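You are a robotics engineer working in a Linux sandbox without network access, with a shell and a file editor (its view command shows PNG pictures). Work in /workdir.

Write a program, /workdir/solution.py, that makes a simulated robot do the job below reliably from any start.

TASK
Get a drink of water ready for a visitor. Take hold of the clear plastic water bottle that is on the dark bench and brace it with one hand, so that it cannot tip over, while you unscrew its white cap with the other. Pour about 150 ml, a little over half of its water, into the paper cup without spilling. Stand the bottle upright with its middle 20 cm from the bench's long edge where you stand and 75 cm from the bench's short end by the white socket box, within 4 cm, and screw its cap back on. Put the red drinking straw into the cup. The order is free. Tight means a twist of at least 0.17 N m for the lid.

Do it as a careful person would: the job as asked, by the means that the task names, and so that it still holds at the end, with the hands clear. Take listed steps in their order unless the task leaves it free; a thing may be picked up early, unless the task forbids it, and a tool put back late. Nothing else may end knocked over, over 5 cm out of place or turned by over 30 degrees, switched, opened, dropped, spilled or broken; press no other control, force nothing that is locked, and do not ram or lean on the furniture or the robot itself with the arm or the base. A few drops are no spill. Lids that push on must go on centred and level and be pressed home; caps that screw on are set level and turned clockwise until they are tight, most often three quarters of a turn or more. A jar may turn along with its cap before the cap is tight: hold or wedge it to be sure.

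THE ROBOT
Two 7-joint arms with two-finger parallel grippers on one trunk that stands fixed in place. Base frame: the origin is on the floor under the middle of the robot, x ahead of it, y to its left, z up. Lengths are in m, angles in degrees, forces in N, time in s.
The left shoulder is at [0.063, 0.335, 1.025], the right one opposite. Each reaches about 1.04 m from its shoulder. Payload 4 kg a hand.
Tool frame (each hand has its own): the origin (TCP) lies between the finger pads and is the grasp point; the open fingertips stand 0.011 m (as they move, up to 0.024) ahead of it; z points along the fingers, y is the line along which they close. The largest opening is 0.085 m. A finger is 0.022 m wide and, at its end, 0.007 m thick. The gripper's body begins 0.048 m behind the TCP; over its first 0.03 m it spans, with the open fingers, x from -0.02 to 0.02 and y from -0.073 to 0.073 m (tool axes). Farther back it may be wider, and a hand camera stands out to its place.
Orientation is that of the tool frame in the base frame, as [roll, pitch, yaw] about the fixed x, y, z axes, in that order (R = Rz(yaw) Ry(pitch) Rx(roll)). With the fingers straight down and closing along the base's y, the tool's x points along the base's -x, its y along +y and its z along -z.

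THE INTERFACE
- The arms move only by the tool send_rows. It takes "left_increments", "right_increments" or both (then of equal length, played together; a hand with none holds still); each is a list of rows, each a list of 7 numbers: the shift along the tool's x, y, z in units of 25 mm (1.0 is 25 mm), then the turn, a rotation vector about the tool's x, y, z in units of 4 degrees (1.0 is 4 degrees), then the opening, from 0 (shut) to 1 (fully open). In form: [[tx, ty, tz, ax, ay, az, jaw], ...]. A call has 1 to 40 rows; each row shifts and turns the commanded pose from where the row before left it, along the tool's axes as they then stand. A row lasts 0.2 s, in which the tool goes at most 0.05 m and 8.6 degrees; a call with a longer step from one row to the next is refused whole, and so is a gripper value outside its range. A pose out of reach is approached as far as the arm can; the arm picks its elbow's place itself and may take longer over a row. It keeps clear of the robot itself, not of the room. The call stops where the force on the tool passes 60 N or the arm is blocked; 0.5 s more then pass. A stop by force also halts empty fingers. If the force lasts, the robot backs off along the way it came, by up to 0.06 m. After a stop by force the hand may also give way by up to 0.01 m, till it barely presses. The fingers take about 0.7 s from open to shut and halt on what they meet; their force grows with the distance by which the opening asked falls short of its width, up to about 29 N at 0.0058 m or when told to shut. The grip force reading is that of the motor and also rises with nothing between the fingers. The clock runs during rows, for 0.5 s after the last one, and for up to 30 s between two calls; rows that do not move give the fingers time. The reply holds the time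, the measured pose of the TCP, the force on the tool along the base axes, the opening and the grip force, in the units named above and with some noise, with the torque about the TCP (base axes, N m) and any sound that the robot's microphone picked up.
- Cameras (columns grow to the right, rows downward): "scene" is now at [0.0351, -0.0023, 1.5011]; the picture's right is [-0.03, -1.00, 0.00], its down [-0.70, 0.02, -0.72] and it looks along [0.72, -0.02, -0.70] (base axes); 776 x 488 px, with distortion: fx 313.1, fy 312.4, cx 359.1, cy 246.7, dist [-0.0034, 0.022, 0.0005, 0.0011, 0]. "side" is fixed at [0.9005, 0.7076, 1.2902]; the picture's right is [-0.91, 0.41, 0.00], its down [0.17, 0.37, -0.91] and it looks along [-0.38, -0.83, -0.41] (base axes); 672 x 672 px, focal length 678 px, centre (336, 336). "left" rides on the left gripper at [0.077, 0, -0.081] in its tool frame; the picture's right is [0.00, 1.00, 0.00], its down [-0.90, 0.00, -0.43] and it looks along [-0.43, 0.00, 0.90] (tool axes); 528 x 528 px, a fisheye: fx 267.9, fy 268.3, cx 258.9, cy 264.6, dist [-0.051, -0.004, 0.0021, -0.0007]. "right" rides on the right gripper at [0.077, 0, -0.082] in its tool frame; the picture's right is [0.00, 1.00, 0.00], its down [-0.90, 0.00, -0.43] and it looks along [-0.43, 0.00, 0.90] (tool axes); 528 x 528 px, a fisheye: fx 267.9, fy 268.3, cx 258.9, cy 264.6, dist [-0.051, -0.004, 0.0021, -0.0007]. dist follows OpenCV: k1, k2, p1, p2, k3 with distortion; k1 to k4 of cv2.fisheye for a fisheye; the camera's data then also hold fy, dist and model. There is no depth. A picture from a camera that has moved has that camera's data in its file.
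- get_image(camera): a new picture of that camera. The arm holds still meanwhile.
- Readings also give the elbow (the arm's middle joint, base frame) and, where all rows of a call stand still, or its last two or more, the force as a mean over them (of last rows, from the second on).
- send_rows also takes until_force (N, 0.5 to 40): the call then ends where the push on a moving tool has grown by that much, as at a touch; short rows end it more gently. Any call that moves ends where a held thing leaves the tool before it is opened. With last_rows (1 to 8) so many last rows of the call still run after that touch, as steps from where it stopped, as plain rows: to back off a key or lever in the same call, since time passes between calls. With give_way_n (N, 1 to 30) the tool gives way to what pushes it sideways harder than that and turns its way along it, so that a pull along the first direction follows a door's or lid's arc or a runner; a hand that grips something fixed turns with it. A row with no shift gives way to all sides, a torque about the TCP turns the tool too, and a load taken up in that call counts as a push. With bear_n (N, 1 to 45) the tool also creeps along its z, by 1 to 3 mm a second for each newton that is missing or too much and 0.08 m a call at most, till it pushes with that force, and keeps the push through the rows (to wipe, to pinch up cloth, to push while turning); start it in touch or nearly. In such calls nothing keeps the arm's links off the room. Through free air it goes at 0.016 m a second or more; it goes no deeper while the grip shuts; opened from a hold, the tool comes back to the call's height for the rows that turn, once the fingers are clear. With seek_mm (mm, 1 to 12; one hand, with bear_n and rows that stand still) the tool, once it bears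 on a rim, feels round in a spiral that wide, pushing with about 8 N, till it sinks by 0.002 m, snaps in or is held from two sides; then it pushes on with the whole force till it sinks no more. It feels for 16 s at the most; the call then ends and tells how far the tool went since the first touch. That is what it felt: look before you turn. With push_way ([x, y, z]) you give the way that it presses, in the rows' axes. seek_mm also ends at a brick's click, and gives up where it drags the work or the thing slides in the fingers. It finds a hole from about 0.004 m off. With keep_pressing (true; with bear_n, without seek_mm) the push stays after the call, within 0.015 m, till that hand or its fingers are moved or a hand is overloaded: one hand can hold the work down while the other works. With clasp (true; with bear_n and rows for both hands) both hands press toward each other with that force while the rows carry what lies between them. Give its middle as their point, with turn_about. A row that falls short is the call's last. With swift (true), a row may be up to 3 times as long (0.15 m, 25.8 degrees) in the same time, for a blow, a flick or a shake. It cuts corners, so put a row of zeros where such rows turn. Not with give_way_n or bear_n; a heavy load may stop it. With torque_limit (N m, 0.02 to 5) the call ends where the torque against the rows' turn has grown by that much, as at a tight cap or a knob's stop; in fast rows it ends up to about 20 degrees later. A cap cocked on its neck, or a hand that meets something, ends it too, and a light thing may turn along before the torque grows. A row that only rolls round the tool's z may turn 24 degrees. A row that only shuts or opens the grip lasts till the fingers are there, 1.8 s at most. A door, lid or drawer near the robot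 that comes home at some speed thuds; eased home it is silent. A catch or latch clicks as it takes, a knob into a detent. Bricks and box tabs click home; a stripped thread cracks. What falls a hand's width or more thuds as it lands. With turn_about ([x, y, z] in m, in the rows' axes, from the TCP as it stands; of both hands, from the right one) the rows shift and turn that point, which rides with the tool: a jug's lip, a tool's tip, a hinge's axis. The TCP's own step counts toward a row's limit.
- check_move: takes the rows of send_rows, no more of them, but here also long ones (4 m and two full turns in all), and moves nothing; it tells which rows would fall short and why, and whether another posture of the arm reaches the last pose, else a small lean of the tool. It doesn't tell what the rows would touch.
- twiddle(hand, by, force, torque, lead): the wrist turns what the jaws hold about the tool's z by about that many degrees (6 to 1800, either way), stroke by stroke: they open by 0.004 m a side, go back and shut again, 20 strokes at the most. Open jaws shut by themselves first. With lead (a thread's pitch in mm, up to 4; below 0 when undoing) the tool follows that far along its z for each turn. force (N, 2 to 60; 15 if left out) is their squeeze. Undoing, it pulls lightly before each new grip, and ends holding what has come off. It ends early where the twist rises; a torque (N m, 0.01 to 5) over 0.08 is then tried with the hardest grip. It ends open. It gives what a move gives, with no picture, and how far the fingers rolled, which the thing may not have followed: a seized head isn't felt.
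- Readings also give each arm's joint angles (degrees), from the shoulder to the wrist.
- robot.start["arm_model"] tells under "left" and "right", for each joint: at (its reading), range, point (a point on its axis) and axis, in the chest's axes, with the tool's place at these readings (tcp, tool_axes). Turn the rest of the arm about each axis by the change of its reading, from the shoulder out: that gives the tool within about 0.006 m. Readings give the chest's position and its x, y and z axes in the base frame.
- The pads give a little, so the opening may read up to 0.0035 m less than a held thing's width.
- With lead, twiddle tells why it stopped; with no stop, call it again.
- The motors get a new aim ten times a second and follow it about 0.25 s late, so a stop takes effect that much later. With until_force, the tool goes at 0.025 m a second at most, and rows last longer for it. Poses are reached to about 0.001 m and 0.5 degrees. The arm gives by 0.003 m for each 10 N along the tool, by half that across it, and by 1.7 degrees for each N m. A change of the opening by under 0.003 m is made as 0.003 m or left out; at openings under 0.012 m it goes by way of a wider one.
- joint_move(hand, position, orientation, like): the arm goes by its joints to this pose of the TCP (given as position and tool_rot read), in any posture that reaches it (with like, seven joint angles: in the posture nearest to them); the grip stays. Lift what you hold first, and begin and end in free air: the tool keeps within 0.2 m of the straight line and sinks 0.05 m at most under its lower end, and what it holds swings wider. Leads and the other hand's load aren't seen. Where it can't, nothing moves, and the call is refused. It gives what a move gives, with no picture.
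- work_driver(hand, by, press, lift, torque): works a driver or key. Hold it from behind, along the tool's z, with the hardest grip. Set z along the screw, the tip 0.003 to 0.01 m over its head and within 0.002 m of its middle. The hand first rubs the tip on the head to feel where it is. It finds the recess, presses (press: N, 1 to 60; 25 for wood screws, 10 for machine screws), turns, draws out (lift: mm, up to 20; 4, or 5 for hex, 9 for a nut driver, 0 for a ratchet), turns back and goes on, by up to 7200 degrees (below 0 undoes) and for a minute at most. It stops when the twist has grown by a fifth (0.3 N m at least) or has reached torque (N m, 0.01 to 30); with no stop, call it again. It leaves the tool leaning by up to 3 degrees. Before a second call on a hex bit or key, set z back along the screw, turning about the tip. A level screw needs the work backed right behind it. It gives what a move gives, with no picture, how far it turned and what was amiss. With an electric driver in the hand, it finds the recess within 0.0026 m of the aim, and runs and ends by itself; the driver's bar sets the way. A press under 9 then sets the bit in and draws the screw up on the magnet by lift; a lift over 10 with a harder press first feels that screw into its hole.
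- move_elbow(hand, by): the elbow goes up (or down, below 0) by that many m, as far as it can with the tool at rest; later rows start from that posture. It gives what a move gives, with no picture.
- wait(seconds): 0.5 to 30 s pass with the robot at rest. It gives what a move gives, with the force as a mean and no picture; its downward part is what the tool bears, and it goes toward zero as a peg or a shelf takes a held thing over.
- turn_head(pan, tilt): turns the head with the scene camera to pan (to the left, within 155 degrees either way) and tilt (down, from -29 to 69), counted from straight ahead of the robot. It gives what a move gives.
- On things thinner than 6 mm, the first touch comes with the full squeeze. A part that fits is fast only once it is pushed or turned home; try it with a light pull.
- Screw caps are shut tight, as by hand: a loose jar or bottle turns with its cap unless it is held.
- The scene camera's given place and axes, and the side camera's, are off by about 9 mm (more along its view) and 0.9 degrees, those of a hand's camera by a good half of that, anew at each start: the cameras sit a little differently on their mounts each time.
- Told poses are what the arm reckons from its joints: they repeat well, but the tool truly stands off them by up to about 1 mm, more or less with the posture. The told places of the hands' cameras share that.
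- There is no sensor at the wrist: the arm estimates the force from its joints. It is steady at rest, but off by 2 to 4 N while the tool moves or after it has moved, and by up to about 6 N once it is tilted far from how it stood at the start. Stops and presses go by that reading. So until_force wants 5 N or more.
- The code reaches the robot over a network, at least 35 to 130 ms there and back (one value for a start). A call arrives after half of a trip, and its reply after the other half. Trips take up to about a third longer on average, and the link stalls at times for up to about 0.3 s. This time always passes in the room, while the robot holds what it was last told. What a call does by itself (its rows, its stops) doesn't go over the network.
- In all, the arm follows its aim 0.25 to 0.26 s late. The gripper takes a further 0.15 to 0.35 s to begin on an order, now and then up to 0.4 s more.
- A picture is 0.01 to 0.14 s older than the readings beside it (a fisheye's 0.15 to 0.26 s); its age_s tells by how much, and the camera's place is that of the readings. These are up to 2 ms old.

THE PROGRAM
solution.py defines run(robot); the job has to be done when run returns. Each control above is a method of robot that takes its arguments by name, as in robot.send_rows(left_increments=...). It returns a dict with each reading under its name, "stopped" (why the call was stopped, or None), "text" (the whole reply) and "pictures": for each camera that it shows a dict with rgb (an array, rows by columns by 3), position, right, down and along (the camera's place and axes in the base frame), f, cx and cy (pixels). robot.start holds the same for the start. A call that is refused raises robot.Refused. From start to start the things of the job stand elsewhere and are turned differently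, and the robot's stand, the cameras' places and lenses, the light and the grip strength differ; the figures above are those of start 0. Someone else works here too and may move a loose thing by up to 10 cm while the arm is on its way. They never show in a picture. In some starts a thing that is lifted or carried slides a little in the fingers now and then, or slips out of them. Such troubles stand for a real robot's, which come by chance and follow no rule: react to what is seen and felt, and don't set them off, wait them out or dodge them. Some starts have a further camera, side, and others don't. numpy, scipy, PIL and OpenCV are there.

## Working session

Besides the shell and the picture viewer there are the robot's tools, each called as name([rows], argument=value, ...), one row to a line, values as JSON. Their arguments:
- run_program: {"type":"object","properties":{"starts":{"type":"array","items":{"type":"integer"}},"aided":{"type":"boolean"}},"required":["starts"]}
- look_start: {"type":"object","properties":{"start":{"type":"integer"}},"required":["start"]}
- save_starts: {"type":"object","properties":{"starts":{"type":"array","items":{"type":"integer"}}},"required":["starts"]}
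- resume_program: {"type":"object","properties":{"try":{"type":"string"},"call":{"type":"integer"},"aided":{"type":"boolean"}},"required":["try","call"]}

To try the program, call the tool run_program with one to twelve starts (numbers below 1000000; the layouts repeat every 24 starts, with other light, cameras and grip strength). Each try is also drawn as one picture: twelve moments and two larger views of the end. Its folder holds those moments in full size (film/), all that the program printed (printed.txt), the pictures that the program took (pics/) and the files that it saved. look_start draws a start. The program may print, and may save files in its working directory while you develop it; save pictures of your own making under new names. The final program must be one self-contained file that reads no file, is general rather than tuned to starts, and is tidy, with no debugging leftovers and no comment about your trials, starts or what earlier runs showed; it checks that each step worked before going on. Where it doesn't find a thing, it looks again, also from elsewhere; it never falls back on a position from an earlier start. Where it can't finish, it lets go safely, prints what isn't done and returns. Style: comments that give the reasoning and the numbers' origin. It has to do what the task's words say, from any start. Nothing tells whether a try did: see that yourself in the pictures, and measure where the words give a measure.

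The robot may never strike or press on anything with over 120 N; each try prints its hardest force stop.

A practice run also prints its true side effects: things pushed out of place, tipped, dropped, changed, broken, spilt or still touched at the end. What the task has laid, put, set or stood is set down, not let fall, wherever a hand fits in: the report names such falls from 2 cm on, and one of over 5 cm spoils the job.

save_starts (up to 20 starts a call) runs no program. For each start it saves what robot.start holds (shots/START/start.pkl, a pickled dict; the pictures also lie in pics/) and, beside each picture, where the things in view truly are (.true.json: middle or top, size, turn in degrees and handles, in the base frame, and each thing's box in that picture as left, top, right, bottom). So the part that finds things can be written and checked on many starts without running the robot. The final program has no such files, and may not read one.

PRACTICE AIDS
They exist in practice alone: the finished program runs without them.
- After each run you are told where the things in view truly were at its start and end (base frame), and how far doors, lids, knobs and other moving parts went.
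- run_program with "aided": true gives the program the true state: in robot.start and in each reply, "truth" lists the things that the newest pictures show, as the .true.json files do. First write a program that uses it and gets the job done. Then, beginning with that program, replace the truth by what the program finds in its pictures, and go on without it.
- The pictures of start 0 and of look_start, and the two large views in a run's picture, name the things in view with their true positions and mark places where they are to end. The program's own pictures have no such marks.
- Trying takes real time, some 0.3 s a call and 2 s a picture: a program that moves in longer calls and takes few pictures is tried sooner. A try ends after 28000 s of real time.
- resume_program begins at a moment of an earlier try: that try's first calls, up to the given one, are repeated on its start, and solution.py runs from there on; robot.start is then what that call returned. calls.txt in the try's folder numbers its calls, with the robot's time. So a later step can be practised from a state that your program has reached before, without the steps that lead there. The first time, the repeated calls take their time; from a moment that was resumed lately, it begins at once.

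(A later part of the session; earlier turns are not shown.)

View /workdir/v/m.png

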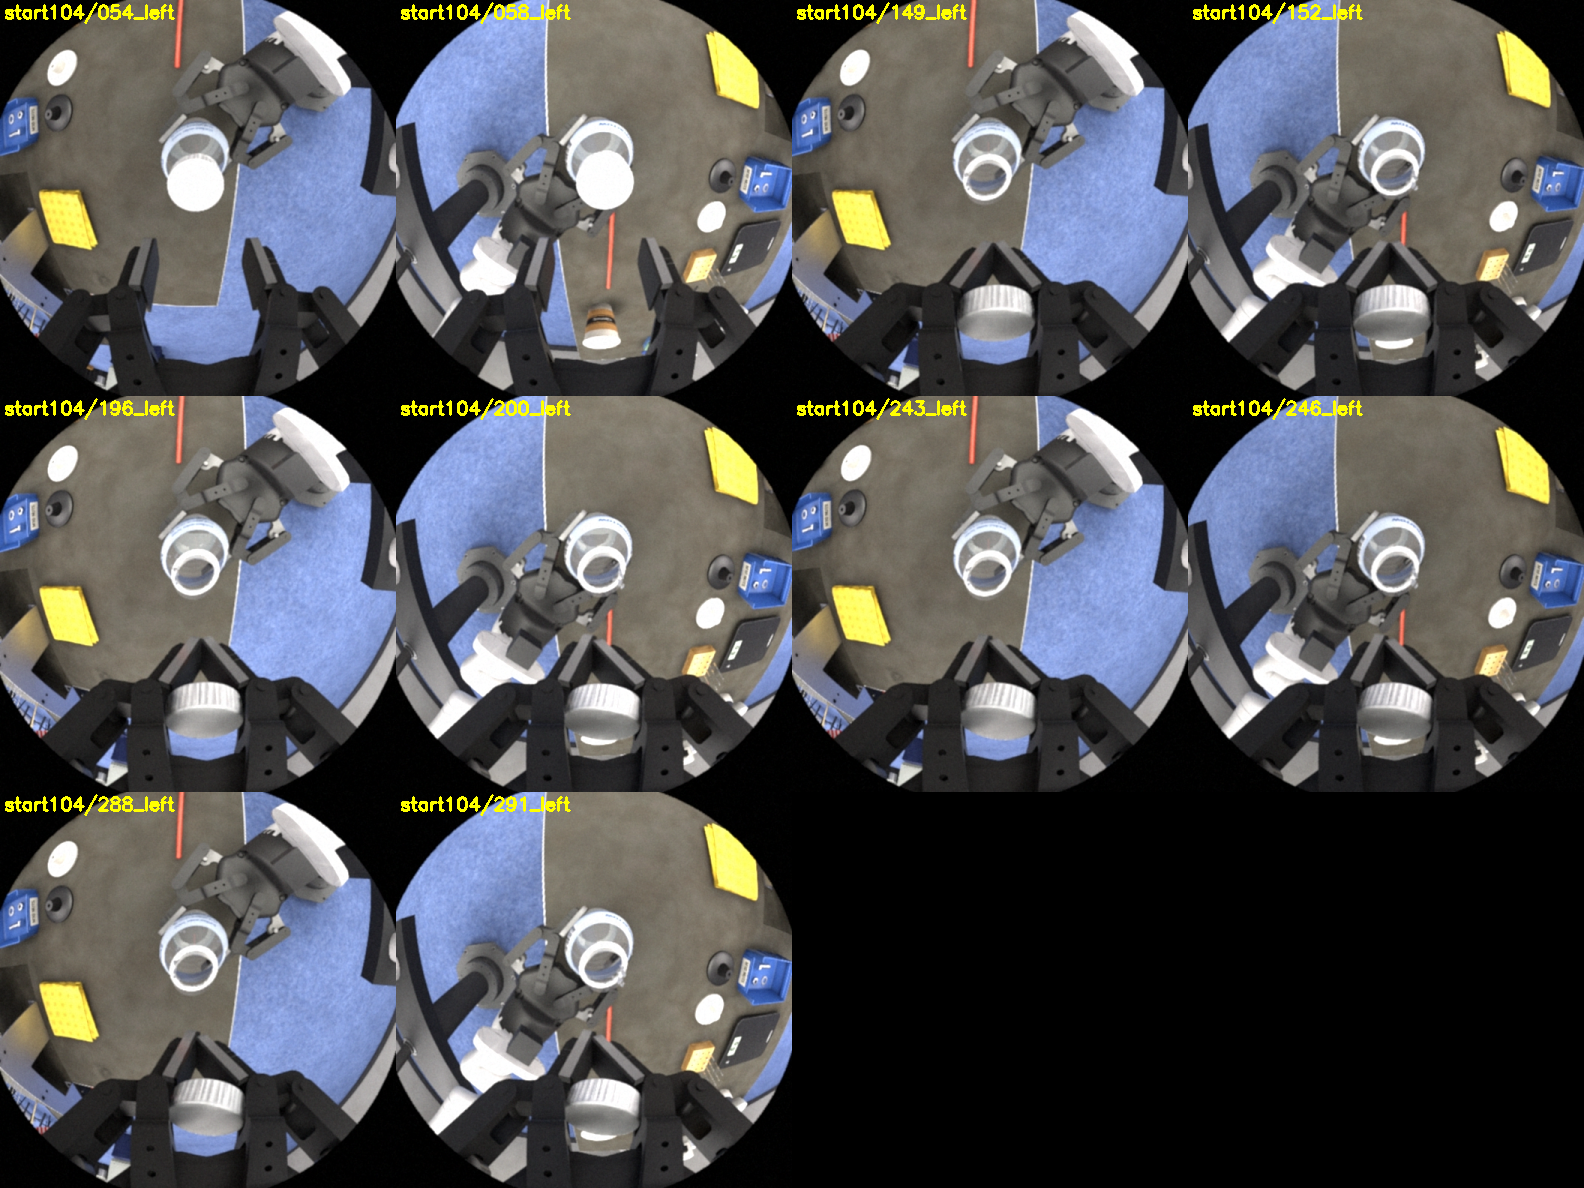

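```bash
cd /workdir; cat dev/log2.py; cat > solution.py <<'EOF'
def run(robot):
    s=robot.start
    print({k:s[k] for k in s if k.startswith('left') or k in('stopped','t')})
    print(s['text'][:1500])
    robot.wait(seconds=0.5)
    r=robot.get_image(camera='left')
    print(r['truth'] if 'truth' in r else None)
EOF
sed -n 1,164p dev/p1_geometry.py
```

```text
# ---- development only
import pickle, inspect, traceback
np.set_printoptions(precision=4, suppress=True, linewidth=200)
SHOTS = []; LOGF = open('log.txt', 'w'); TRUTH = {}; NCALL = [0]
def note(*a): print(*a, file=LOGF, flush=True)
def where():
    names = [f.function for f in inspect.stack(0)[2:]]
    return '<'.join(n for n in names if hasattr(Job, n) and not n.startswith('_'))
_call = Rig.call
def call(self, name, **arguments):
    NCALL[0] += 1
    try: reply = _call(self, name, **arguments)
    except Failure as e:
        note('   REFUSED', e); raise
    tag = where()
    if name == 'get_image':
        cam = arguments['camera']; fresh = {}
        for t in reply.get('truth', []):
            if t['name'] in ('water bottle', 'paper cup', 'lid', 'drinking straw', 'demo bench'):
                if t['name'] == 'water bottle' and t['centre'][1] < -0.55: continue
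                TRUTH[t['name']] = fresh[t['name']] = t
        pic = dict(reply['pictures'][cam]); pic['rgb'] = cv2.imencode('.png', pic['rgb'][..., ::-1])[1].tobytes()
        SHOTS.append(dict(tag=tag, cam=cam, pic=pic, truth=dict(TRUTH), fresh=list(fresh), now={k: v for k, v in self.now.items() if k not in ('pictures', 'truth', 'text')}))
        note('%3d pic' % NCALL[0], len(SHOTS) - 1, cam, tag, ' '.join('%s%s/%s' % (k[-3:], v['centre'], v['tilt']) for k, v in fresh.items() if 'centre' in v))
    elif name != 'wait':
        hand = arguments.get('hand') or ('left' if 'left_increments' in arguments else 'right')
        extra = [l for l in reply['text'].split('\n') if not l.startswith(('t:', 'left_', 'right_', 'chest', 'head', 'left joints', 'right joints'))]
        note('%3d' % NCALL[0], '%.1f' % reply['t'], name[:5], hand[0], tag.split('<')[0], reply[hand + '_position'], 'q', [round(q) for q in reply[hand + '_joint angles']], 'F', reply[hand + '_contact_force'], 'w', reply[hand + '_grip_width'], reply[hand + '_grasp_force'], ' | '.join(extra)[:200])
    return reply
Rig.call = call
def traced(f):
    def g(*a, **k):
        r = f(*a, **k)
        note('      >', f.__name__, str(r).replace('\n', ' ').replace('array', '').replace('np.float64', '')[:150]); return r
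    g.__name__ = f.__name__
    return g
_seen = dict(SEEN)
for _n in 'calibrate find_border find_bottle grip_height find_top held_cap find_cap upside_down find_cup fit_lip water_in_cup find_straw held_straw'.split():
    _f = globals()[_n]; globals()[_n] = traced(_f)
    if _f in _seen: SEEN[globals()[_n]] = _seen[_f]
_run = run
def run(robot):
    try: _run(robot)
    except Exception:
        note(traceback.format_exc()); raise
    finally: pickle.dump(SHOTS, open('shots.pkl', 'wb'))
"""Get a drink of water ready: open the bottle, pour, close it, stand it in its place, put the straw in the cup.

The right hand handles the bottle, always level and from the side. The left hand works the cap from above,
at a spot near the bench's edge that both arms can reach, keeps it while the right hand pours, and then
takes the straw. Things are found with the two hand cameras, by fitting their known shapes to the pictures.
The amount poured is read off the water line in the cup.

Lengths are in m, angles in degrees. A pose is (position of the TCP, rotation matrix) in the base frame;
a height is counted from the bench top.
"""
import itertools

import cv2
import numpy as np
from scipy import ndimage
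from scipy.spatial.transform import Rotation

# What the task asks for.
POUR_ML = 150
FROM_EDGE, FROM_END = 0.20, 0.75

# Measured sizes of the bench and the things on it. Pairs are (height, radius).
BENCH_Z = 0.79
FREE_DEPTH = 0.22                  # the front strip of the bench; the exhibits stand behind it
BOTTLE_H, BOTTLE_R = 0.201, 0.032
BOTTLE_PROFILE = np.array([(0, 0.032), (0.128, 0.032), (0.15, 0.025), (0.18, 0.0145), (0.188, 0.0165), (0.201, 0.0135)])
LABEL_FOOT, LABEL_TOP, NECK_RING = (0.112, 0.0325), (0.153, 0.024), (0.188, 0.0138)
CAP_TOP, CAP_H, CAP_R = 0.204, 0.012, 0.016
CUP_H, CUP_R, CUP_FLOOR = 0.112, 0.045, 0.0075
CUP_LIP, LIP_R = (0.1102, 0.0442), 0.0018       # the middle of the rolled lip, and the roll's own radius
SLEEVE_TOP, STRIPE_TOP = (0.088, 0.0415), (0.065, 0.039)
STRAW_L, STRAW_R = 0.225, 0.0035

# The robot, from its arm model.
SHOULDER = {'left': np.array([0.06, 0.33, 1.025]), 'right': np.array([0.06, -0.33, 1.025])}
UPPER_ARM, FOREARM, HAND = 0.4208, 0.3143, 0.3093
FULL_OPEN = 0.085
FINGERTIP = np.array([0.011, 0.0, 0.0235])     # its corner on the camera's side, with the jaws nearly shut

# The bottle is held on its straight part, just under the label. Its wall is soft: this opening
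# squeezes it with about 10 N, three times its weight, where shut jaws would crush it.
GRIP_H, HOLD = 0.095, 0.053

UP = np.array([0.0, 0.0, 1.0])


class Failure(Exception):
    """A step did not work out."""


# ---------------------------------------------------------------------------------------------- geometry

def unit(v):
    v = np.asarray(v, float)
    return v / np.linalg.norm(v, axis=-1, keepdims=True)


def turn(axis, degrees):
    return Rotation.from_rotvec(unit(axis) * np.radians(degrees)).as_matrix()


def heading(yaw):
    return np.array([np.cos(np.radians(yaw)), np.sin(np.radians(yaw)), 0.0])


def bearing(v):
    return float(np.degrees(np.arctan2(v[1], v[0])))


def at(place, height):
    """The point (or points) at a height over a place on the bench."""
    place = np.asarray(place, float)
    return np.stack(np.broadcast_arrays(place[..., 0], place[..., 1], BENCH_Z + height), -1)


def apart(a, b):
    """The level distance between two places."""
    return float(np.hypot(a[0] - b[0], a[1] - b[1]))


def aim(yaw, dip=0.0):
    """The tool pointing toward yaw and dipped below the level, with its camera on top."""
    level = np.column_stack([UP, np.cross(heading(yaw), UP), heading(yaw)])
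    return level @ turn([0, 1, 0], -dip)


def radial(hand, place):
    """The bearing of a place from a shoulder; a hand that points this way has its wrist straightest."""
    return bearing(at(place, 0) - SHOULDER[hand])


def fill_in(way, step=0.02, angle=5.0):
    """The poses of a way, with more put in between so that no step is longer than given."""
    poses = [way[0]]
    for (p, R), (q, S) in zip(way, way[1:]):
        w = Rotation.from_matrix(R.T @ S).as_rotvec()
        n = int(np.ceil(max(np.linalg.norm(q - p) / step, np.degrees(np.linalg.norm(w)) / angle, 1)))
        poses += [(p + (q - p) * k / n, R @ Rotation.from_rotvec(w * k / n).as_matrix()) for k in range(1, n + 1)]
    return poses


def posture(hand, pose, wrist=0):
    """Joint angles for a pose with the elbow at its highest, that elbow's place, and the reach to spare.

    The wrist can take any pose bent one way or the other; wrist=-1 asks for it bent upward.
    The reach to spare counts 1 degree short of a joint's limit as 2 mm.
    """
    p, R = pose
    to_wrist = p - HAND * R[:, 2] - SHOULDER[hand]
    span = np.linalg.norm(to_wrist)
    d = np.clip(span, 0.15, UPPER_ARM + FOREARM - 1e-6)
    bend = np.degrees(np.arccos((d * d - UPPER_ARM ** 2 - FOREARM ** 2) / (2 * UPPER_ARM * FOREARM)))
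    lift = np.degrees(np.arccos(to_wrist[2] / span)
                      - np.arccos((d * d + UPPER_ARM ** 2 - FOREARM ** 2) / (2 * UPPER_ARM * d)))
    swing = bearing(to_wrist)
    plane = turn(UP, swing)
    left_over = (plane @ turn([0, 1, 0], lift + bend)).T @ R @ np.diag([-1.0, -1.0, 1.0])
    z = left_over[:, 2]
    roll = np.degrees(np.arctan(z[1] / (z[0] or 1e-9)))
    if wrist * (z @ heading(roll)) < 0:
        roll -= 180 * np.sign(roll)
    pitch = np.degrees(np.arctan2(z @ heading(roll), z[2]))
    spin = bearing(((turn(UP, roll) @ turn([0, 1, 0], pitch)).T @ left_over)[:, 0])
    side = 1 if hand == 'left' else -1
    joints = [-side * swing, lift, 0.0, bend, side * roll, pitch, side * spin]
    elbow = SHOULDER[hand] + UPPER_ARM * (plane @ turn([0, 1, 0], lift))[:, 2]
    spare = min(UPPER_ARM + FOREARM - 0.003 - span, 0.002 * min(143 - bend, 116 - abs(pitch), 170 - abs(spin)))
    return [float(j) for j in joints], elbow, spare


def slack(hand, way):
    return min(posture(hand, pose)[2] for pose in way)


def hand_balls(width):
    """Balls (x, y, z, radius in the tool frame) that cover fingers, knuckles, body, wrist and camera."""
    y = width / 2 + 0.005
    balls = [(0, s * y, z, 0.012) for s in (-1, 1) for z in (0.008, -0.012)]
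    balls += [(0, s * (y + 0.052) / 2, -0.032, 0.018) for s in (-1, 1)]
    balls += [(0, s * 0.052, z, 0.022) for s in (-1, 1) for z in (-0.055, -0.08)]
    balls += [(0, 0, z, 0.042) for z in (-0.09, -0.115, -0.14)]
    balls += [(0, 0, z, 0.049) for z in np.arange(-0.17, -0.33, -0.025)]
    balls += [(0.088, 0, -0.087, 0.024), (-0.042, 0, -0.095, 0.028)]
    balls += [(0.065, s * 0.028, -0.148, 0.026) for s in (-1, 1)]
    return np.array(balls)


def bottle_balls():
    """Balls that cover the bottle in the hand."""
    return np.array([(h - GRIP_H, 0, 0, np.interp(h, *BOTTLE_PROFILE.T)) for h in np.arange(0.012, BOTTLE_H, 0.012)])


def clearance(way, balls, posts):
    """The least gap along a way between the tool's balls and upright cylinders (place, radius, height)."""
    centres = np.concatenate([p + balls[:, :3] @ R.T for p, R in way])
    radii = np.tile(balls[:, 3], len(way))
    gaps = []
    for place, radius, height in posts:
        out = np.maximum(np.linalg.norm(centres[:, :2] - place[:2], axis=1) - radius, 0)
        over = np.maximum(centres[:, 2] - BENCH_Z - height, 0)
        gaps.append((np.hypot(out, over) - radii).min())
    return min(gaps)
```

```bash
cd /workdir; cat dev/p2_seeing.py
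```

```text
# ------------------------------------------------------------------------------------------------ seeing
#
# A thing is found by trying places for it and asking how well the picture shows the edges that it would
# have there. Each edge's contrast goes through tanh, scaled to that edge's usual size, so a score runs
# from about 0 (nothing there) to 1 whatever the light, and no single bright spot can carry it.

class View:
    """A picture of a hand's fisheye camera, read by points in space."""

    def __init__(self, picture, tool, offset=np.zeros(3), balance=np.ones(3)):
        self.tool = tool
        self.axes = np.array([picture['right'], picture['down'], picture['along']])
        self.origin = np.array(picture['position']) + tool[1] @ offset
        self.lens = picture['f'], picture['fy'], picture['cx'], picture['cy'], np.array(picture['dist'])
        self.rgb = np.asarray(picture['rgb'], np.float32) * np.float32(balance)
        red, green, blue = np.moveaxis(cv2.GaussianBlur(self.rgb, (0, 0), 0.7), -1, 0)
        level = (red + green + blue) / 3 + 25      # the 25 keeps the grain in dark parts from counting
        self.light = np.log(level)
        self.blue = (blue - red) / level
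        self.red = (red - green) / level

    def pixels(self, points):
        fx, fy, cx, cy, k = self.lens
        x, y, z = np.moveaxis((points - self.origin) @ self.axes.T, -1, 0)
        aside = np.hypot(x, y) + 1e-12
        angle = np.arctan2(aside, z)
        bent = angle * np.polyval([*k[::-1], 1], angle * angle) / aside
        outside = angle > np.radians(61)           # the lens's round picture ends here
        return np.where(outside, -9, cx + fx * bent * x), np.where(outside, -9, cy + fy * bent * y)

    def read(self, image, points):
        """The image's values at these points; nan for those out of sight."""
        u, v = self.pixels(points)
        return ndimage.map_coordinates(image, [v, u], order=1, cval=np.nan)

    def step(self, image, points, way):
        """How much the image rises across these points, from a way before them to a way after."""
        return np.nan_to_num(self.read(image, points + way) - self.read(image, points - way))

    def from_tool(self, points):
        return self.tool[0] + points @ self.tool[1].T

    def arc(self, feet, axis, height, radius, angles):
        """Points on a circle round an axis, for each of several feet; angle 0 faces the camera.

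        With them come the outward direction and the one square to the circle as the camera sees it,
        which leads up on the near side and inward on the far side.
        """
        middle = (feet + height * axis)[:, None]
        side = unit(np.cross(axis, self.origin - middle))
        angles = np.radians(angles)[:, None]
        outward = np.cos(angles) * np.cross(side, axis) + np.sin(angles) * side
        points = middle + radius * outward
        return points, outward, unit(np.cross(self.origin - points, np.cross(axis, outward)))


def search(score, centre, span, steps, rounds):
    """The best point and its score on a grid round centre, refined round by round."""
    centre, span = np.array(centre, float), np.array(span, float)
    steps = np.broadcast_to(steps, centre.shape)
    for _ in range(rounds):
        axes = [np.linspace(c - s, c + s, n) for c, s, n in zip(centre, span, steps)]
        grid = np.stack(np.meshgrid(*axes, indexing='ij'), -1).reshape(-1, len(centre))
        values = np.nan_to_num(score(grid), nan=-1)
        centre = grid[np.argmax(values)]
        span, steps = 2 * span / (steps - 1), np.full(len(centre), 7)
    return centre, values.max()


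def calibrate(picture, tool):
    """How far the camera stands off its told place, the gains that undo its colour cast, and the score.

    Each fingertip has a light grey strip on the camera's side, at a known place while the jaws are
    fully open. Fitting the two brings the camera's error of some 5 mm down to about 1 mm near the hand.
    """
    view = View(picture, tool)
    x, ys, zs = 0.0084, (0.045, 0.0505), (-0.0265, 0.0087)
    along, across = np.linspace(*zs, 12)[1:-1], np.linspace(*ys, 6)[1:-1]
    rim = [(y, z, dy, 0) for y, dy in zip(ys, (1, -1)) for z in along]
    rim += [(y, z, 0, dz) for z, dz in zip(zs, (1, -1)) for y in across]
    points, inward = np.hsplit(np.array([(x, s * y, z, 0, s * dy, dz) for y, z, dy, dz in rim for s in (-1, 1)]), 2)

    def contrast(offsets):
        shifted = view.from_tool(points - offsets[:, None])
        return view.step(view.light, shifted, 0.0008 * inward @ tool[1].T).mean(axis=1)

    offset, quality = search(contrast, np.zeros(3), [0.021, 0.018, 0.027], (29, 25, 23), 4)
    middle = view.from_tool(np.array([(x, s * np.mean(ys), z) for s in (-1, 1) for z in along]) - offset)
    colour = np.array([view.read(view.rgb[..., c], middle).mean() for c in range(3)])
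    return offset, colour.mean() / colour, quality


def find_border(view, centre, inward, length):
    """Where a border of the bench runs, within 0.2 m of centre: a thin bright trim with blue carpet beyond."""
    run = np.linspace(-0.5, 0.5, 40)[:, None]

    def score(tried):
        shift, skew = tried.T[..., None, None]
        points = at(centre, 0) + length * run * np.cross(UP, inward) + (shift + length * skew * run) * inward
        inside, outside = (view.read(view.light, points + s * 0.007 * inward) for s in (1, -1))
        trim = np.nan_to_num(view.read(view.light, points) - np.maximum(inside, outside - 0.4))
        carpet = np.maximum(view.step(view.blue, points, -0.012 * inward), 0)
        return (np.tanh(trim / 0.4) + np.tanh(carpet / 0.3)).mean(axis=1) / 2

    (shift, _), quality = search(score, [0, 0], [0.2, 0.05], (135, 9), 3)
    return (at(centre, 0) @ inward + shift) if quality > 0.4 else None


def label_foot(view, feet, axis, reach):
    """The lower edge of the blue band at the label's foot, read a reach either side of it."""
    points, _, up = view.arc(feet, axis, *LABEL_FOOT, np.linspace(-55, 55, 9))
    return np.tanh(view.step(view.blue, points, reach * up) / 0.3).mean(axis=1)


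def find_bottle(view, centre, span):
    """The place and score of the bottle, standing. The plastic hardly shows, so this goes by label and cap."""
    def score(places, reach):
        feet = at(places, 0)
        points, _, up = view.arc(feet, UP, *LABEL_TOP, np.linspace(-65, 65, 9))
        top = np.tanh(view.step(view.light, points, -reach * up) / 0.4).mean(axis=1)
        sides = []
        for circle in ((0.117, 0.0325), (0.125, 0.0325), (0.133, 0.0324), (0.140, 0.031)):
            points = view.arc(feet, UP, *circle, np.array([-75, 75]))[0]
            inward = reach * unit(np.cross(UP, view.origin - points)) * np.array([[1], [-1]])
            lighter, bluer = (view.step(image, points, inward) for image in (view.light, view.blue))
            sides.append(np.tanh(lighter / 0.6 + bluer / 0.4))
        cap = view.read(view.light, view.arc(feet, UP, CAP_TOP - 0.005, 0.6 * CAP_R, np.arange(0, 360, 60))[0])
        neck = view.read(view.light, view.arc(feet, UP, 0.172, 0.02, np.array([-50, 50]))[0])
        white = np.tanh(np.nan_to_num(cap.min(axis=1) - neck.mean(axis=1)) / 0.4)
        return (2 * label_foot(view, feet, UP, reach) + top + np.mean(sides, axis=(0, 2)) + np.maximum(white, 0)) / 5

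    place, quality = search(lambda p: score(p, 0.003), centre[:2], span, (np.array(span) / 0.002).astype(int) + 1, 2)
    pixel = np.linalg.norm(at(place, 0.13) - view.origin) / view.lens[0]
    return search(lambda p: score(p, max(1.2 * pixel, 0.001)), place, [0.006, 0.006], 9, 3)[0], quality


def grip_height(view):
    """How high up the bottle the jaws hold it, going by the label's foot, and how blue the band there is."""
    p, up = view.tool[0], view.tool[1][:, 0]
    height = search(lambda h: label_foot(view, p - h * up, up, 0.001), [GRIP_H + 0.01], [0.025], 51, 2)[0][0]
    band = view.arc(p[None], up, LABEL_FOOT[0] + 0.003 - height, LABEL_FOOT[1], np.linspace(-35, 35, 9))[0]
    return height, view.read(view.blue, band).mean()


def cap_score(view, tops, axis, reach):
    """A white disc: the far half of its top edge and the near part of its lower edge."""
    white = view.light - view.blue
    far, _, inward = view.arc(tops, axis, 0, CAP_R, np.arange(90, 271, 10))
    near, _, up = view.arc(tops, axis, -CAP_H, CAP_R, np.arange(-60, 61, 15))
    return (2 * np.tanh(view.step(white, far, reach * inward) / 0.6).mean(axis=1)
            + np.tanh(view.step(white, near, reach * up) / 0.6).mean(axis=1)) / 3


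def ring_score(view, tops, axis, reach):
    """The white ring, 3 mm wide, round the bottle's open neck."""
    points, outward, _ = view.arc(tops, axis, 0, NECK_RING[1], np.arange(0, 360, 10))
    ring = view.read(view.light, points)
    beside = [view.read(view.light, points + s * (0.0016 + reach) * outward) for s in (-1, 1)]
    return np.tanh((ring - np.array(beside)) / 0.5).mean(axis=(0, 2))


def find_top(view, score, height, place):
    """The place and score of the cap or the neck's ring, seen from above."""
    for span, reach in ((0.03, 0.002), (0.003, 0.0008)):
        place, quality = search(lambda p: score(view, at(p, height), UP, reach), place[:2], [span, span], 31, 2)
    return place, quality


def held_cap(view):
    """How far the held cap sits off the middle along the tool's x; the jaws centre it in y.

    Its rounded far edge makes the fit fall 1.8 mm short.
    """
    def score(xz):
        return cap_score(view, view.from_tool(np.insert(xz, 1, 0, axis=1)), -view.tool[1][:, 2], 0.0008)
    return search(score, [0, 0.008], [0.014, 0.014], 29, 3)[0][0] + 0.0018


def find_cap(view, centre, span):
    """The place and score of the cap lying on the bench, either way up: a white spot, dark all round."""
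    def score(places):
        circles = (view.arc(at(places, 0), UP, CAP_H / 2, r * CAP_R, np.arange(0, 360, 20))[0] for r in (0.7, 1.7))
        spot, round_it = (view.read(view.light - np.abs(view.blue), circle) for circle in circles)
        return np.tanh(spot.min(axis=1) - round_it.max(axis=1))

    return search(score, centre[:2], span, (np.array(span) / 0.002).astype(int) + 1, 2)


def upside_down(view, cap):
    """Whether the cap on the bench shows its hollow, whose shade is darker than the 3 mm rim round it."""
    circles = (view.arc(at(cap, 0)[None], UP, CAP_H, CAP_R - r, np.arange(0, 360, 10))[0] for r in (0.0018, 0.005))
    rim, inside = (view.read(view.light, circle).mean() for circle in circles)
    return rim - inside > 0.08


def far_lip(view, feet, reach):
    points, _, inward = view.arc(feet, UP, *CUP_LIP, np.arange(70, 291, 10))
    return np.tanh(view.step(view.light, points - LIP_R * inward, reach * inward) / 0.4).mean(axis=1)


def find_cup(view, centre, span):
    """The place and score of the cup: a white mouth with a round lip, over a brown sleeve with a dark stripe."""
    def score(places):
        feet = at(places, 0)
        points, _, up = view.arc(feet, UP, *SLEEVE_TOP, np.linspace(-70, 70, 9))
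        sleeve = np.tanh(view.step(view.blue, points, 0.003 * up) / 0.25).mean(axis=1)
        points, _, up = view.arc(feet, UP, *STRIPE_TOP, np.linspace(-60, 60, 9))
        stripe = np.tanh(view.step(view.light - view.blue, points, 0.003 * up) / 0.6).mean(axis=1)
        mouth = view.arc(feet, UP, CUP_H, 0.028, np.arange(0, 360, 45))[0]
        white = view.read(view.light - np.abs(view.blue) - np.median(view.light), mouth)
        white = np.tanh(np.nan_to_num(white) / 0.5).mean(axis=1)
        return np.maximum(white, 0) * (2 * far_lip(view, feet, 0.003) + 2 * sleeve + stripe) / 5

    return search(score, centre[:2], span, (np.array(span) / 0.002).astype(int) + 1, 3)


def fit_lip(view, place):
    """The cup's foot, with its height free, fitted to the lip from close by; and the score.

    The free height takes up what is left of the camera's error, so that the water line is then
    measured against the cup itself. Up to a third of the lip can be out of sight; that isn't held against it.
    """
    def score(feet):
        points, _, inward = view.arc(feet, UP, *CUP_LIP, np.arange(-50, 51, 10))
        near = np.tanh(view.step(view.light, points + LIP_R * inward, -0.001 * inward) / 0.3).mean(axis=1)
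        return (2 * far_lip(view, feet, 0.001) + near) / 3

    foot, quality = search(score, at(place, 0), [0.009] * 3, 13, 3)
    lip = view.arc(foot[None], UP, CUP_H, CUP_R + 0.002, np.arange(0, 360, 10))[0]
    return foot, quality / max(np.isfinite(view.read(view.light, lip)).mean(), 0.5)


def water_in_cup(view, foot, most):
    """The ml of water in the cup, up to most; None if no water line shows.

    The line is sought on the far inner wall, which is darker and bluer below it. That wall is a cone
    of 0.030 m radius at the foot, widening by 0.107 m per m.
    """
    heights = np.arange(0.010, 0.085, 0.0005)
    radii, floor = 0.030 + 0.107 * heights, 0.030 + 0.107 * CUP_FLOOR
    ml = 1e6 * np.pi / 3 * (floor ** 2 + floor * radii + radii ** 2) * (heights - CUP_FLOOR)
    wall = np.array([view.arc(foot[None], UP, h, r, np.linspace(130, 230, 21))[0][0]
                     for h, r, v in zip(heights, radii, ml) if v <= most])
    line = np.tanh(view.step(view.light, wall, 0.0015 * UP) / 0.25 - view.step(view.blue, wall, 0.0015 * UP) / 0.12)
    line = ndimage.uniform_filter1d(line, 5, axis=1)
    return float(np.median(ml[line.argmax(axis=0)])) if np.median(line.max(axis=0)) > 0.4 else None


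def find_straw(view, centre, plane, span, least):
    """The two ends of the longest thin red streak in a plane, if it is at least that long, or else None."""
    a, b = (np.arange(-s, s, 0.002) for s in span)
    grid = centre + a[:, None, None] * plane[0] + b[None, :, None] * plane[1]
    red = np.nan_to_num(view.read(view.red, grid))
    labels, _ = ndimage.label(red > 0.3, np.ones((3, 3)))
    ends = None
    for k, box in enumerate(ndimage.find_objects(labels), 1):
        inside = labels[box] == k
        points, redness = grid[box][inside], red[box][inside]
        points = points[redness > 0.55 * np.percentile(redness, 90)]    # the blurred fringe is left out
        if len(points) < 30:
            continue
        middle = points.mean(axis=0)
        axes = np.linalg.svd(points - middle, full_matrices=False)[2]
        along, across = axes[:2] @ (points - middle).T
        if across.std() < 0.005 and least < np.ptp(along) < STRAW_L + 0.04:
            least, ends = np.ptp(along), np.array([middle + along.min() * axes[0], middle + along.max() * axes[0]])
    return ends


def held_straw(view, pose):
    """Tip and direction, in its tool frame, of the straw in a hand at that pose; None if it doesn't show.

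    The straw can only turn and slide in the plane of the pads, so one view from the side places it.
    It is traced from the fingertips for as far as it stays redder than both its sides.
    """
    reach = np.arange(0.02, 0.22, 0.002)

    def lines(tried):
        angle, offset = np.radians(tried[:, 0]), tried[:, 1:]
        along = np.stack([-np.cos(angle), 0 * angle, np.sin(angle)], -1)
        across = np.cross(along, (0, -1, 0))
        return (FINGERTIP + offset * across)[:, None] + reach[:, None] * along[:, None], along, across

    def ridge(tried):
        points, _, across = lines(tried)
        on, *beside = (view.read(view.red, pose[0] + (points + d * across[:, None]) @ pose[1].T)
                       for d in (0, 0.009, -0.009))
        return np.tanh(np.nan_to_num(on - np.maximum(*beside)) / 0.3)

    best, quality = search(lambda tried: ridge(tried)[:, reach < 0.11].mean(axis=1), [45, 0], [50, 0.02], (51, 21), 3)
    points, along, _ = lines(best[None])
    return (points[0, np.argmax(np.cumsum(ridge(best[None])[0] - 0.4))], along[0]) if quality > 0.5 else None
```

resume_program(try="055_start104", call=50, aided=true)

```text
start 104: the program ran to its end; ended at 107 s after 2 calls; force stops 0; side effects: water is still touched; water/cap is still touched; picture: runs/056_start104/film.png
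truly, at the start (base frame, m): water bottle middle [0.637, 0.039, 0.89], turned 71.0 degrees; paper cup middle [0.693, -0.074, 0.846], turned 175.0 degrees; demo bench top [0.99, 0.09, 0.79], turned -90.0 degrees; drinking straw middle [0.71, 0.137, 0.793], turned 0.0 degrees; lid middle [0.637, 0.039, 0.988], turned 71.0 degrees
truly, at the end (base frame, m): water bottle middle [0.682, 0.362, 0.891], turned 136.0 degrees; paper cup middle [0.693, -0.074, 0.846], turned 175.0 degrees; demo bench top [0.99, 0.09, 0.79], turned -90.0 degrees; drinking straw middle [0.71, 0.137, 0.793], turned 0.0 degrees; lid middle [0.681, 0.361, 0.998], turned 125.0 degrees; flag desk stand middle [0.93, 0.3, 0.806], turned -90.0 degrees; flag desk stand middle [0.925, 0.21, 0.806], turned -90.0 degrees; folded cleaning cloth middle [0.95, 0.52, 0.8], turned -90.0 degrees; pin block middle [0.93, 0.08, 0.803], turned -90.0 degrees; nut middle [1.045, 0.278, 0.798], turned 0.0 degrees; bolt middle [1.065, 0.315, 0.803], turned 0.0 degrees; parts bin middle [1.065, 0.3, 0.822], turned -90.0 degrees; washer middle [1.09, 0.278, 0.795], turned 0.0 degrees; small american flag middle [1.078, 0.532, 1.081], turned 124.0 degrees
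39, 0.2959, 1.3029]
right_position: [0.6779, 0.361, 0.8858]
right_tool_rot: [-56.1, -90.0, -75.6]
right_contact_force: [-3.0, 0.0, -1.0]
right_ft_torque: [0.01, 0.2, -0.41]
right_grip_width: 0.0556
right_grasp_force: 16.6
right_joint angles: [51.2, 76.7, 7.1, 62.1, -1.7, -48.4, -5.7]
right_elbow: [0.321, -0.0138, 1.1209]
chest position: [0.0001, -0.0, 1.0248]
chest axes: [[1.0, 0.0, 0.0], [0.0, 1.0, 0.0], [0.0, 0.0, 1.0]]
head pan, tilt: [-12.6, 38.3]
fingers rolled: -350.0
strokes: 3
stopped: it has come off its thread and is still held
[{'name': 'water bottle', 'centre': [0.682, 0.362, 0.891], 'size': [0.064, 0.064, 0.201], 'yaw': 136.0, 'tilt': 0, 'foot_top_z': [0.79, 0.991]}, {'name': 'paper cup', 'centre': [0.693, -0.074, 0.846], 'size': [0.09, 0.088, 0.112], 'yaw': 175.0, 'tilt': 0, 'foot_top_z': [0.79, 0.902]}, {'name': 'demo bench', 'top': [0.99, 0.09, 0.79], 'size': [1.36, 0.74], 'yaw': -90.0}, {'name': 'drinking straw', 'centre': [0.71, 0.137, 0.793], 'size': [0.007, 0.007, 0.225], 'yaw': 0.0, 'tilt': 90, 'foot_top_z': [0.79, 0.797]}, {'name': 'lid', 'centre': [0.681, 0.361, 0.998], 'size': [0.032, 0.032, 0.012], 'yaw': 125.0, 'tilt': 0, 'foot_top_z': [0.992, 1.004]}, {'name': 'flag desk stand', 'centre': [0.93, 0.3, 0.806], 'size': [0.072, 0.072, 0.032], 'yaw': -90.0, 'tilt': 0, 'foot_top_z': [0.79, 0.822]}, {'name': 'flag desk stand', 'centre': [0.925, 0.21, 0.806], 'size': [0.072, 0.072, 0.032], 'yaw': -90.0, 'tilt': 0, 'foot_top_z': [0.79, 0.822]}, {'name': 'folded cleaning cloth', 'centre': [0.95, 0.52, 0.8], 'size': [0.136, 0.136, 0.02], 'yaw': -90.0, 'tilt': 0, 'foot_top_z': [0.789, 0.811]}, {'name': 'pin block', 'centre': [0.93, 0.08, 0.803], 'size': [0.08, 0.06, 0.026], 'yaw': -90.0, 'tilt': 0, 'foot_top_z': [0.79, 0.816]}, {'name': 'nut', 'centre': [1.045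, 0.278, 0.798], 'size': [0.019, 0.016, 0.008], 'yaw': 0.0, 'tilt': 0, 'foot_top_z': [0.794, 0.802]}, {'name': 'bolt', 'centre': [1.065, 0.315, 0.803], 'size': [0.058, 0.02, 0.017], 'yaw': 0.0, 'tilt': 0, 'foot_top_z': [0.794, 0.811]}, {'name': 'parts bin', 'centre': [1.065, 0.3, 0.822], 'size': [0.1, 0.15, 0.065], 'yaw': -90.0, 'tilt': 0, 'foot_top_z': [0.79, 0.855], 'handles': [[0.993, 0.3, 0.822]]}, {'name': 'washer', 'centre': [1.09, 0.278, 0.795], 'size': [0.024, 0.024, 0.003], 'yaw': 0.0, 'tilt': 0, 'foot_top_z': [0.794, 0.797]}, {'name': 'small american flag', 'centre': [1.078, 0.532, 1.081], 'size': [0.008, 0.008, 0.278], 'yaw': 124.0, 'tilt': 15, 'foot_top_z': [0.945, 1.217]}]
```

```bash
cd /workdir; head -c 900 runs/056_start104/printed.txt; ls runs/056_start104/pics; ls runs | tail -3; wc -l solution.py
```

```text
{'stopped': 'it has come off its thread and is still held', 't': 105.8, 'left_position': [0.6813, 0.3615, 1.013], 'left_tool_rot': [-179.8, 0.2, 170.1], 'left_contact_force': [-0.6, 0.6, -1.3], 'left_ft_torque': [-0.3, -0.08, -0.09], 'left_grip_width': 0.0313, 'left_grasp_force': 43.0, 'left_joint angles': [7.4, 48.1, 31.9, 42.2, -23.5, 93.9, -156.7], 'left_elbow': [0.3739, 0.2959, 1.3029]}
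t: 105.8
left_position: [0.6813, 0.3615, 1.013]
left_tool_rot: [-179.8, 0.2, 170.1]
left_contact_force: [-0.6, 0.6, -1.3]
left_ft_torque: [-0.3, -0.08, -0.09]
left_grip_width: 0.0313
left_grasp_force: 43.0
left_joint angles: [7.4, 48.1, 31.9, 42.2, -23.5, 93.9, -156.7]
left_elbow: [0.3739, 0.2959, 1.3029]
right_position: [0.6779, 0.361, 0.8858]
right_tool_rot: [-56.1, -90.0, -75.6]
right_contact_force: [-3.0, 0.0, -1.0]
right_ft_torque: [0.01, 0.2, -0.41]
right_grip_width: 0.0556
right_grasp_force: 16066_left.json
066_left.png
055_start110
055_start111
056_start104
7 solution.py
```

```bash
cd /workdir; cat > solution.py <<'EOF'
def run(robot):
    s=robot.start
    print({k:s[k] for k in s if k.startswith('left') or k in('stopped','t')})
    r=robot.get_image(camera='left')
    print([t for t in r['truth'] if t['name']=='lid'])
EOF
```

```text
(no output)
```

resume_program(try="055_start104", call=55, aided=true)

```text
start 104: the program ran to its end; ended at 116 s after 1 calls; force stops 0; side effects: water is still touched; water/cap is still touched; picture: runs/057_start104/film.png
truly, at the start (base frame, m): water bottle middle [0.637, 0.039, 0.89], turned 71.0 degrees; paper cup middle [0.693, -0.074, 0.846], turned 175.0 degrees; demo bench top [0.99, 0.09, 0.79], turned -90.0 degrees; drinking straw middle [0.71, 0.137, 0.793], turned 0.0 degrees; lid middle [0.637, 0.039, 0.988], turned 71.0 degrees
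truly, at the end (base frame, m): water bottle middle [0.681, 0.361, 0.891], turned 136.0 degrees; paper cup middle [0.693, -0.074, 0.846], turned 175.0 degrees; demo bench top [0.99, 0.09, 0.79], turned -90.0 degrees; drinking straw middle [0.71, 0.137, 0.793], turned 0.0 degrees; lid middle [0.688, 0.529, 0.801], turned -45.0 degrees; folded cleaning cloth middle [0.95, 0.52, 0.8], turned -90.0 degrees; flag desk stand middle [0.93, 0.3, 0.806], turned -90.0 degrees; flag desk stand middle [0.925, 0.21, 0.806], turned -90.0 degrees; pin block middle [0.93, 0.08, 0.803], turned -90.0 degrees; bolt middle [1.065, 0.315, 0.803], turned 0.0 degrees; parts bin middle [1.065, 0.3, 0.822], turned -90.0 degrees; washer middle [1.09, 0.278, 0.795], turned 0.0 degrees
{'stopped': None, 't': 116.0, 'left_position': [0.6877, 0.5295, 0.8163], 'left_tool_rot': [179.6, 0.1, 0.1], 'left_contact_force': [0.1, -0.6, 1.2], 'left_ft_torque': [-0.1, -0.1, 0.06], 'left_grip_width': 0.0313, 'left_grasp_force': 43.0, 'left_joint angles': [-17.8, 60.1, 0.3, 50.1, -0.6, 70.0, 18.0], 'left_elbow': [0.4059, 0.4469, 1.2339], "left joints allow a turn about the tool's z of": [180.0, -210.0]}
[{'name': 'lid', 'centre': [0.688, 0.529, 0.801], 'size': [0.032, 0.032, 0.012], 'yaw': -45.0, 'tilt': 1, 'foot_top_z': [0.795, 0.807]}]
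```

resume_program(try="055_start104", call=121, aided=true)

```text
start 104: the program ran to its end; ended at 206 s after 1 calls; force stops 0; side effects: water is still touched; water/cap is still touched; picture: runs/058_start104/film.png
truly, at the start (base frame, m): water bottle middle [0.637, 0.039, 0.89], turned 71.0 degrees; paper cup middle [0.693, -0.074, 0.846], turned 175.0 degrees; demo bench top [0.99, 0.09, 0.79], turned -90.0 degrees; drinking straw middle [0.71, 0.137, 0.793], turned 0.0 degrees; lid middle [0.637, 0.039, 0.988], turned 71.0 degrees
truly, at the end (base frame, m): water bottle middle [0.685, 0.364, 0.891], turned 131.0 degrees; paper cup middle [0.693, -0.074, 0.846], turned 175.0 degrees; demo bench top [0.99, 0.09, 0.79], turned -90.0 degrees; drinking straw middle [0.71, 0.137, 0.793], turned 0.0 degrees; lid middle [0.688, 0.529, 0.801], turned -45.0 degrees; folded cleaning cloth middle [0.95, 0.52, 0.8], turned -90.0 degrees; flag desk stand middle [0.93, 0.3, 0.806], turned -90.0 degrees; flag desk stand middle [0.925, 0.21, 0.806], turned -90.0 degrees; pin block middle [0.93, 0.08, 0.803], turned -90.0 degrees; bolt middle [1.065, 0.315, 0.803], turned 0.0 degrees; parts bin middle [1.065, 0.3, 0.822], turned -90.0 degrees; washer middle [1.09, 0.278, 0.795], turned 0.0 degrees
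{'stopped': None, 't': 205.8, 'left_position': [0.6877, 0.5293, 0.8163], 'left_tool_rot': [179.6, 0.1, 0.1], 'left_contact_force': [0.8, -0.7, 1.6], 'left_ft_torque': [-0.14, 0.0, -0.09], 'left_grip_width': 0.0313, 'left_grasp_force': 43.0, 'left_joint angles': [-17.8, 60.1, 0.3, 50.1, -0.6, 70.0, 18.0], 'left_elbow': [0.406, 0.4471, 1.2341]}
[{'name': 'lid', 'centre': [0.688, 0.529, 0.801], 'size': [0.032, 0.032, 0.012], 'yaw': -45.0, 'tilt': 1, 'foot_top_z': [0.795, 0.807]}]
```

resume_program(try="055_start104", call=122, aided=true)

```text
start 104: the program ran to its end; ended at 209 s after 1 calls; force stops 0; side effects: water is still touched; water/cap is still touched; picture: runs/059_start104/film.png
truly, at the start (base frame, m): water bottle middle [0.637, 0.039, 0.89], turned 71.0 degrees; paper cup middle [0.693, -0.074, 0.846], turned 175.0 degrees; demo bench top [0.99, 0.09, 0.79], turned -90.0 degrees; drinking straw middle [0.71, 0.137, 0.793], turned 0.0 degrees; lid middle [0.637, 0.039, 0.988], turned 71.0 degrees
truly, at the end (base frame, m): water bottle middle [0.685, 0.364, 0.891], turned 131.0 degrees; paper cup middle [0.693, -0.074, 0.846], turned 175.0 degrees; demo bench top [0.99, 0.09, 0.79], turned -90.0 degrees; drinking straw middle [0.71, 0.137, 0.793], turned 0.0 degrees; lid middle [0.66, 0.46, 1.053], turned -51.0 degrees; flag desk stand middle [0.93, 0.3, 0.806], turned -90.0 degrees; flag desk stand middle [0.925, 0.21, 0.806], turned -90.0 degrees; folded cleaning cloth middle [0.95, 0.52, 0.8], turned -90.0 degrees; pin block middle [0.93, 0.08, 0.803], turned -90.0 degrees; bolt middle [1.065, 0.315, 0.803], turned 0.0 degrees; parts bin middle [1.065, 0.3, 0.822], turned -90.0 degrees; washer middle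 [1.09, 0.278, 0.795], turned 0.0 degrees; small american flag middle [1.078, 0.532, 1.081], turned 124.0 degrees
{'stopped': None, 't': 208.4, 'left_position': [0.6595, 0.4606, 1.0292], 'left_tool_rot': [179.7, 0.2, 0.1], 'left_contact_force': [0.5, 1.2, -0.3], 'left_ft_torque': [-0.19, 0.06, -0.03], 'left_grip_width': 0.0319, 'left_grasp_force': 29.5, 'left_joint angles': [-12.5, 45.7, 0.3, 40.7, -0.5, 93.9, 12.5], 'left_elbow': [0.3529, 0.3999, 1.3189], "left joints allow a turn about the tool's z of": [170.0, -200.0]}
[{'name': 'lid', 'centre': [0.66, 0.46, 1.053], 'size': [0.032, 0.032, 0.012], 'yaw': -51.0, 'tilt': 1, 'foot_top_z': [1.047, 1.059]}]
```

resume_program(try="055_start104", call=123, aided=true)

```text
start 104: the program ran to its end; ended at 212 s after 1 calls; force stops 0; side effects: water is still touched; water/cap is still touched; picture: runs/060_start104/film.png
truly, at the start (base frame, m): water bottle middle [0.637, 0.039, 0.89], turned 71.0 degrees; paper cup middle [0.693, -0.074, 0.846], turned 175.0 degrees; demo bench top [0.99, 0.09, 0.79], turned -90.0 degrees; drinking straw middle [0.71, 0.137, 0.793], turned 0.0 degrees; lid middle [0.637, 0.039, 0.988], turned 71.0 degrees
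truly, at the end (base frame, m): water bottle middle [0.685, 0.364, 0.891], turned 131.0 degrees; paper cup middle [0.693, -0.074, 0.846], turned 175.0 degrees; demo bench top [0.99, 0.09, 0.79], turned -90.0 degrees; drinking straw middle [0.71, 0.137, 0.793], turned 0.0 degrees; lid middle [0.68, 0.396, 1.013], turned -134.0 degrees; flag desk stand middle [0.93, 0.3, 0.806], turned -90.0 degrees; flag desk stand middle [0.925, 0.21, 0.806], turned -90.0 degrees; folded cleaning cloth middle [0.95, 0.52, 0.8], turned -90.0 degrees; locating pin middle [0.948, 0.107, 0.845], turned -90.0 degrees; nut middle [1.045, 0.278, 0.798], turned 0.0 degrees; pin block middle [0.93, 0.08, 0.803], turned -90.0 degrees; bolt middle [1.065, 0.315, 0.803], turned 0.0 degrees; parts bin middle [1.065, 0.3, 0.822], turned -90.0 degrees; small american flag middle [1.078, 0.532, 1.081], turned 124.0 degrees; washer middle [1.09, 0.278, 0.795], turned 0.0 degrees
{'stopped': None, 't': 211.5, 'left_position': [0.6798, 0.3963, 1.0284], 'left_tool_rot': [-179.7, 0.3, -89.1], 'left_contact_force': [-1.5, 2.3, 0.0], 'left_ft_torque': [-0.33, -0.29, 0.01], 'left_grip_width': 0.0313, 'left_grasp_force': 43.0, 'left_joint angles': [-10.8, 48.0, -15.3, 37.7, 11.7, 94.9, 90.5], 'left_elbow': [0.3649, 0.3939, 1.3079], "left joints allow a turn about the tool's z of": [90.0, -280.0]}
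[{'name': 'lid', 'centre': [0.68, 0.396, 1.013], 'size': [0.032, 0.032, 0.012], 'yaw': -134.0, 'tilt': 0, 'foot_top_z': [1.007, 1.019]}]
```

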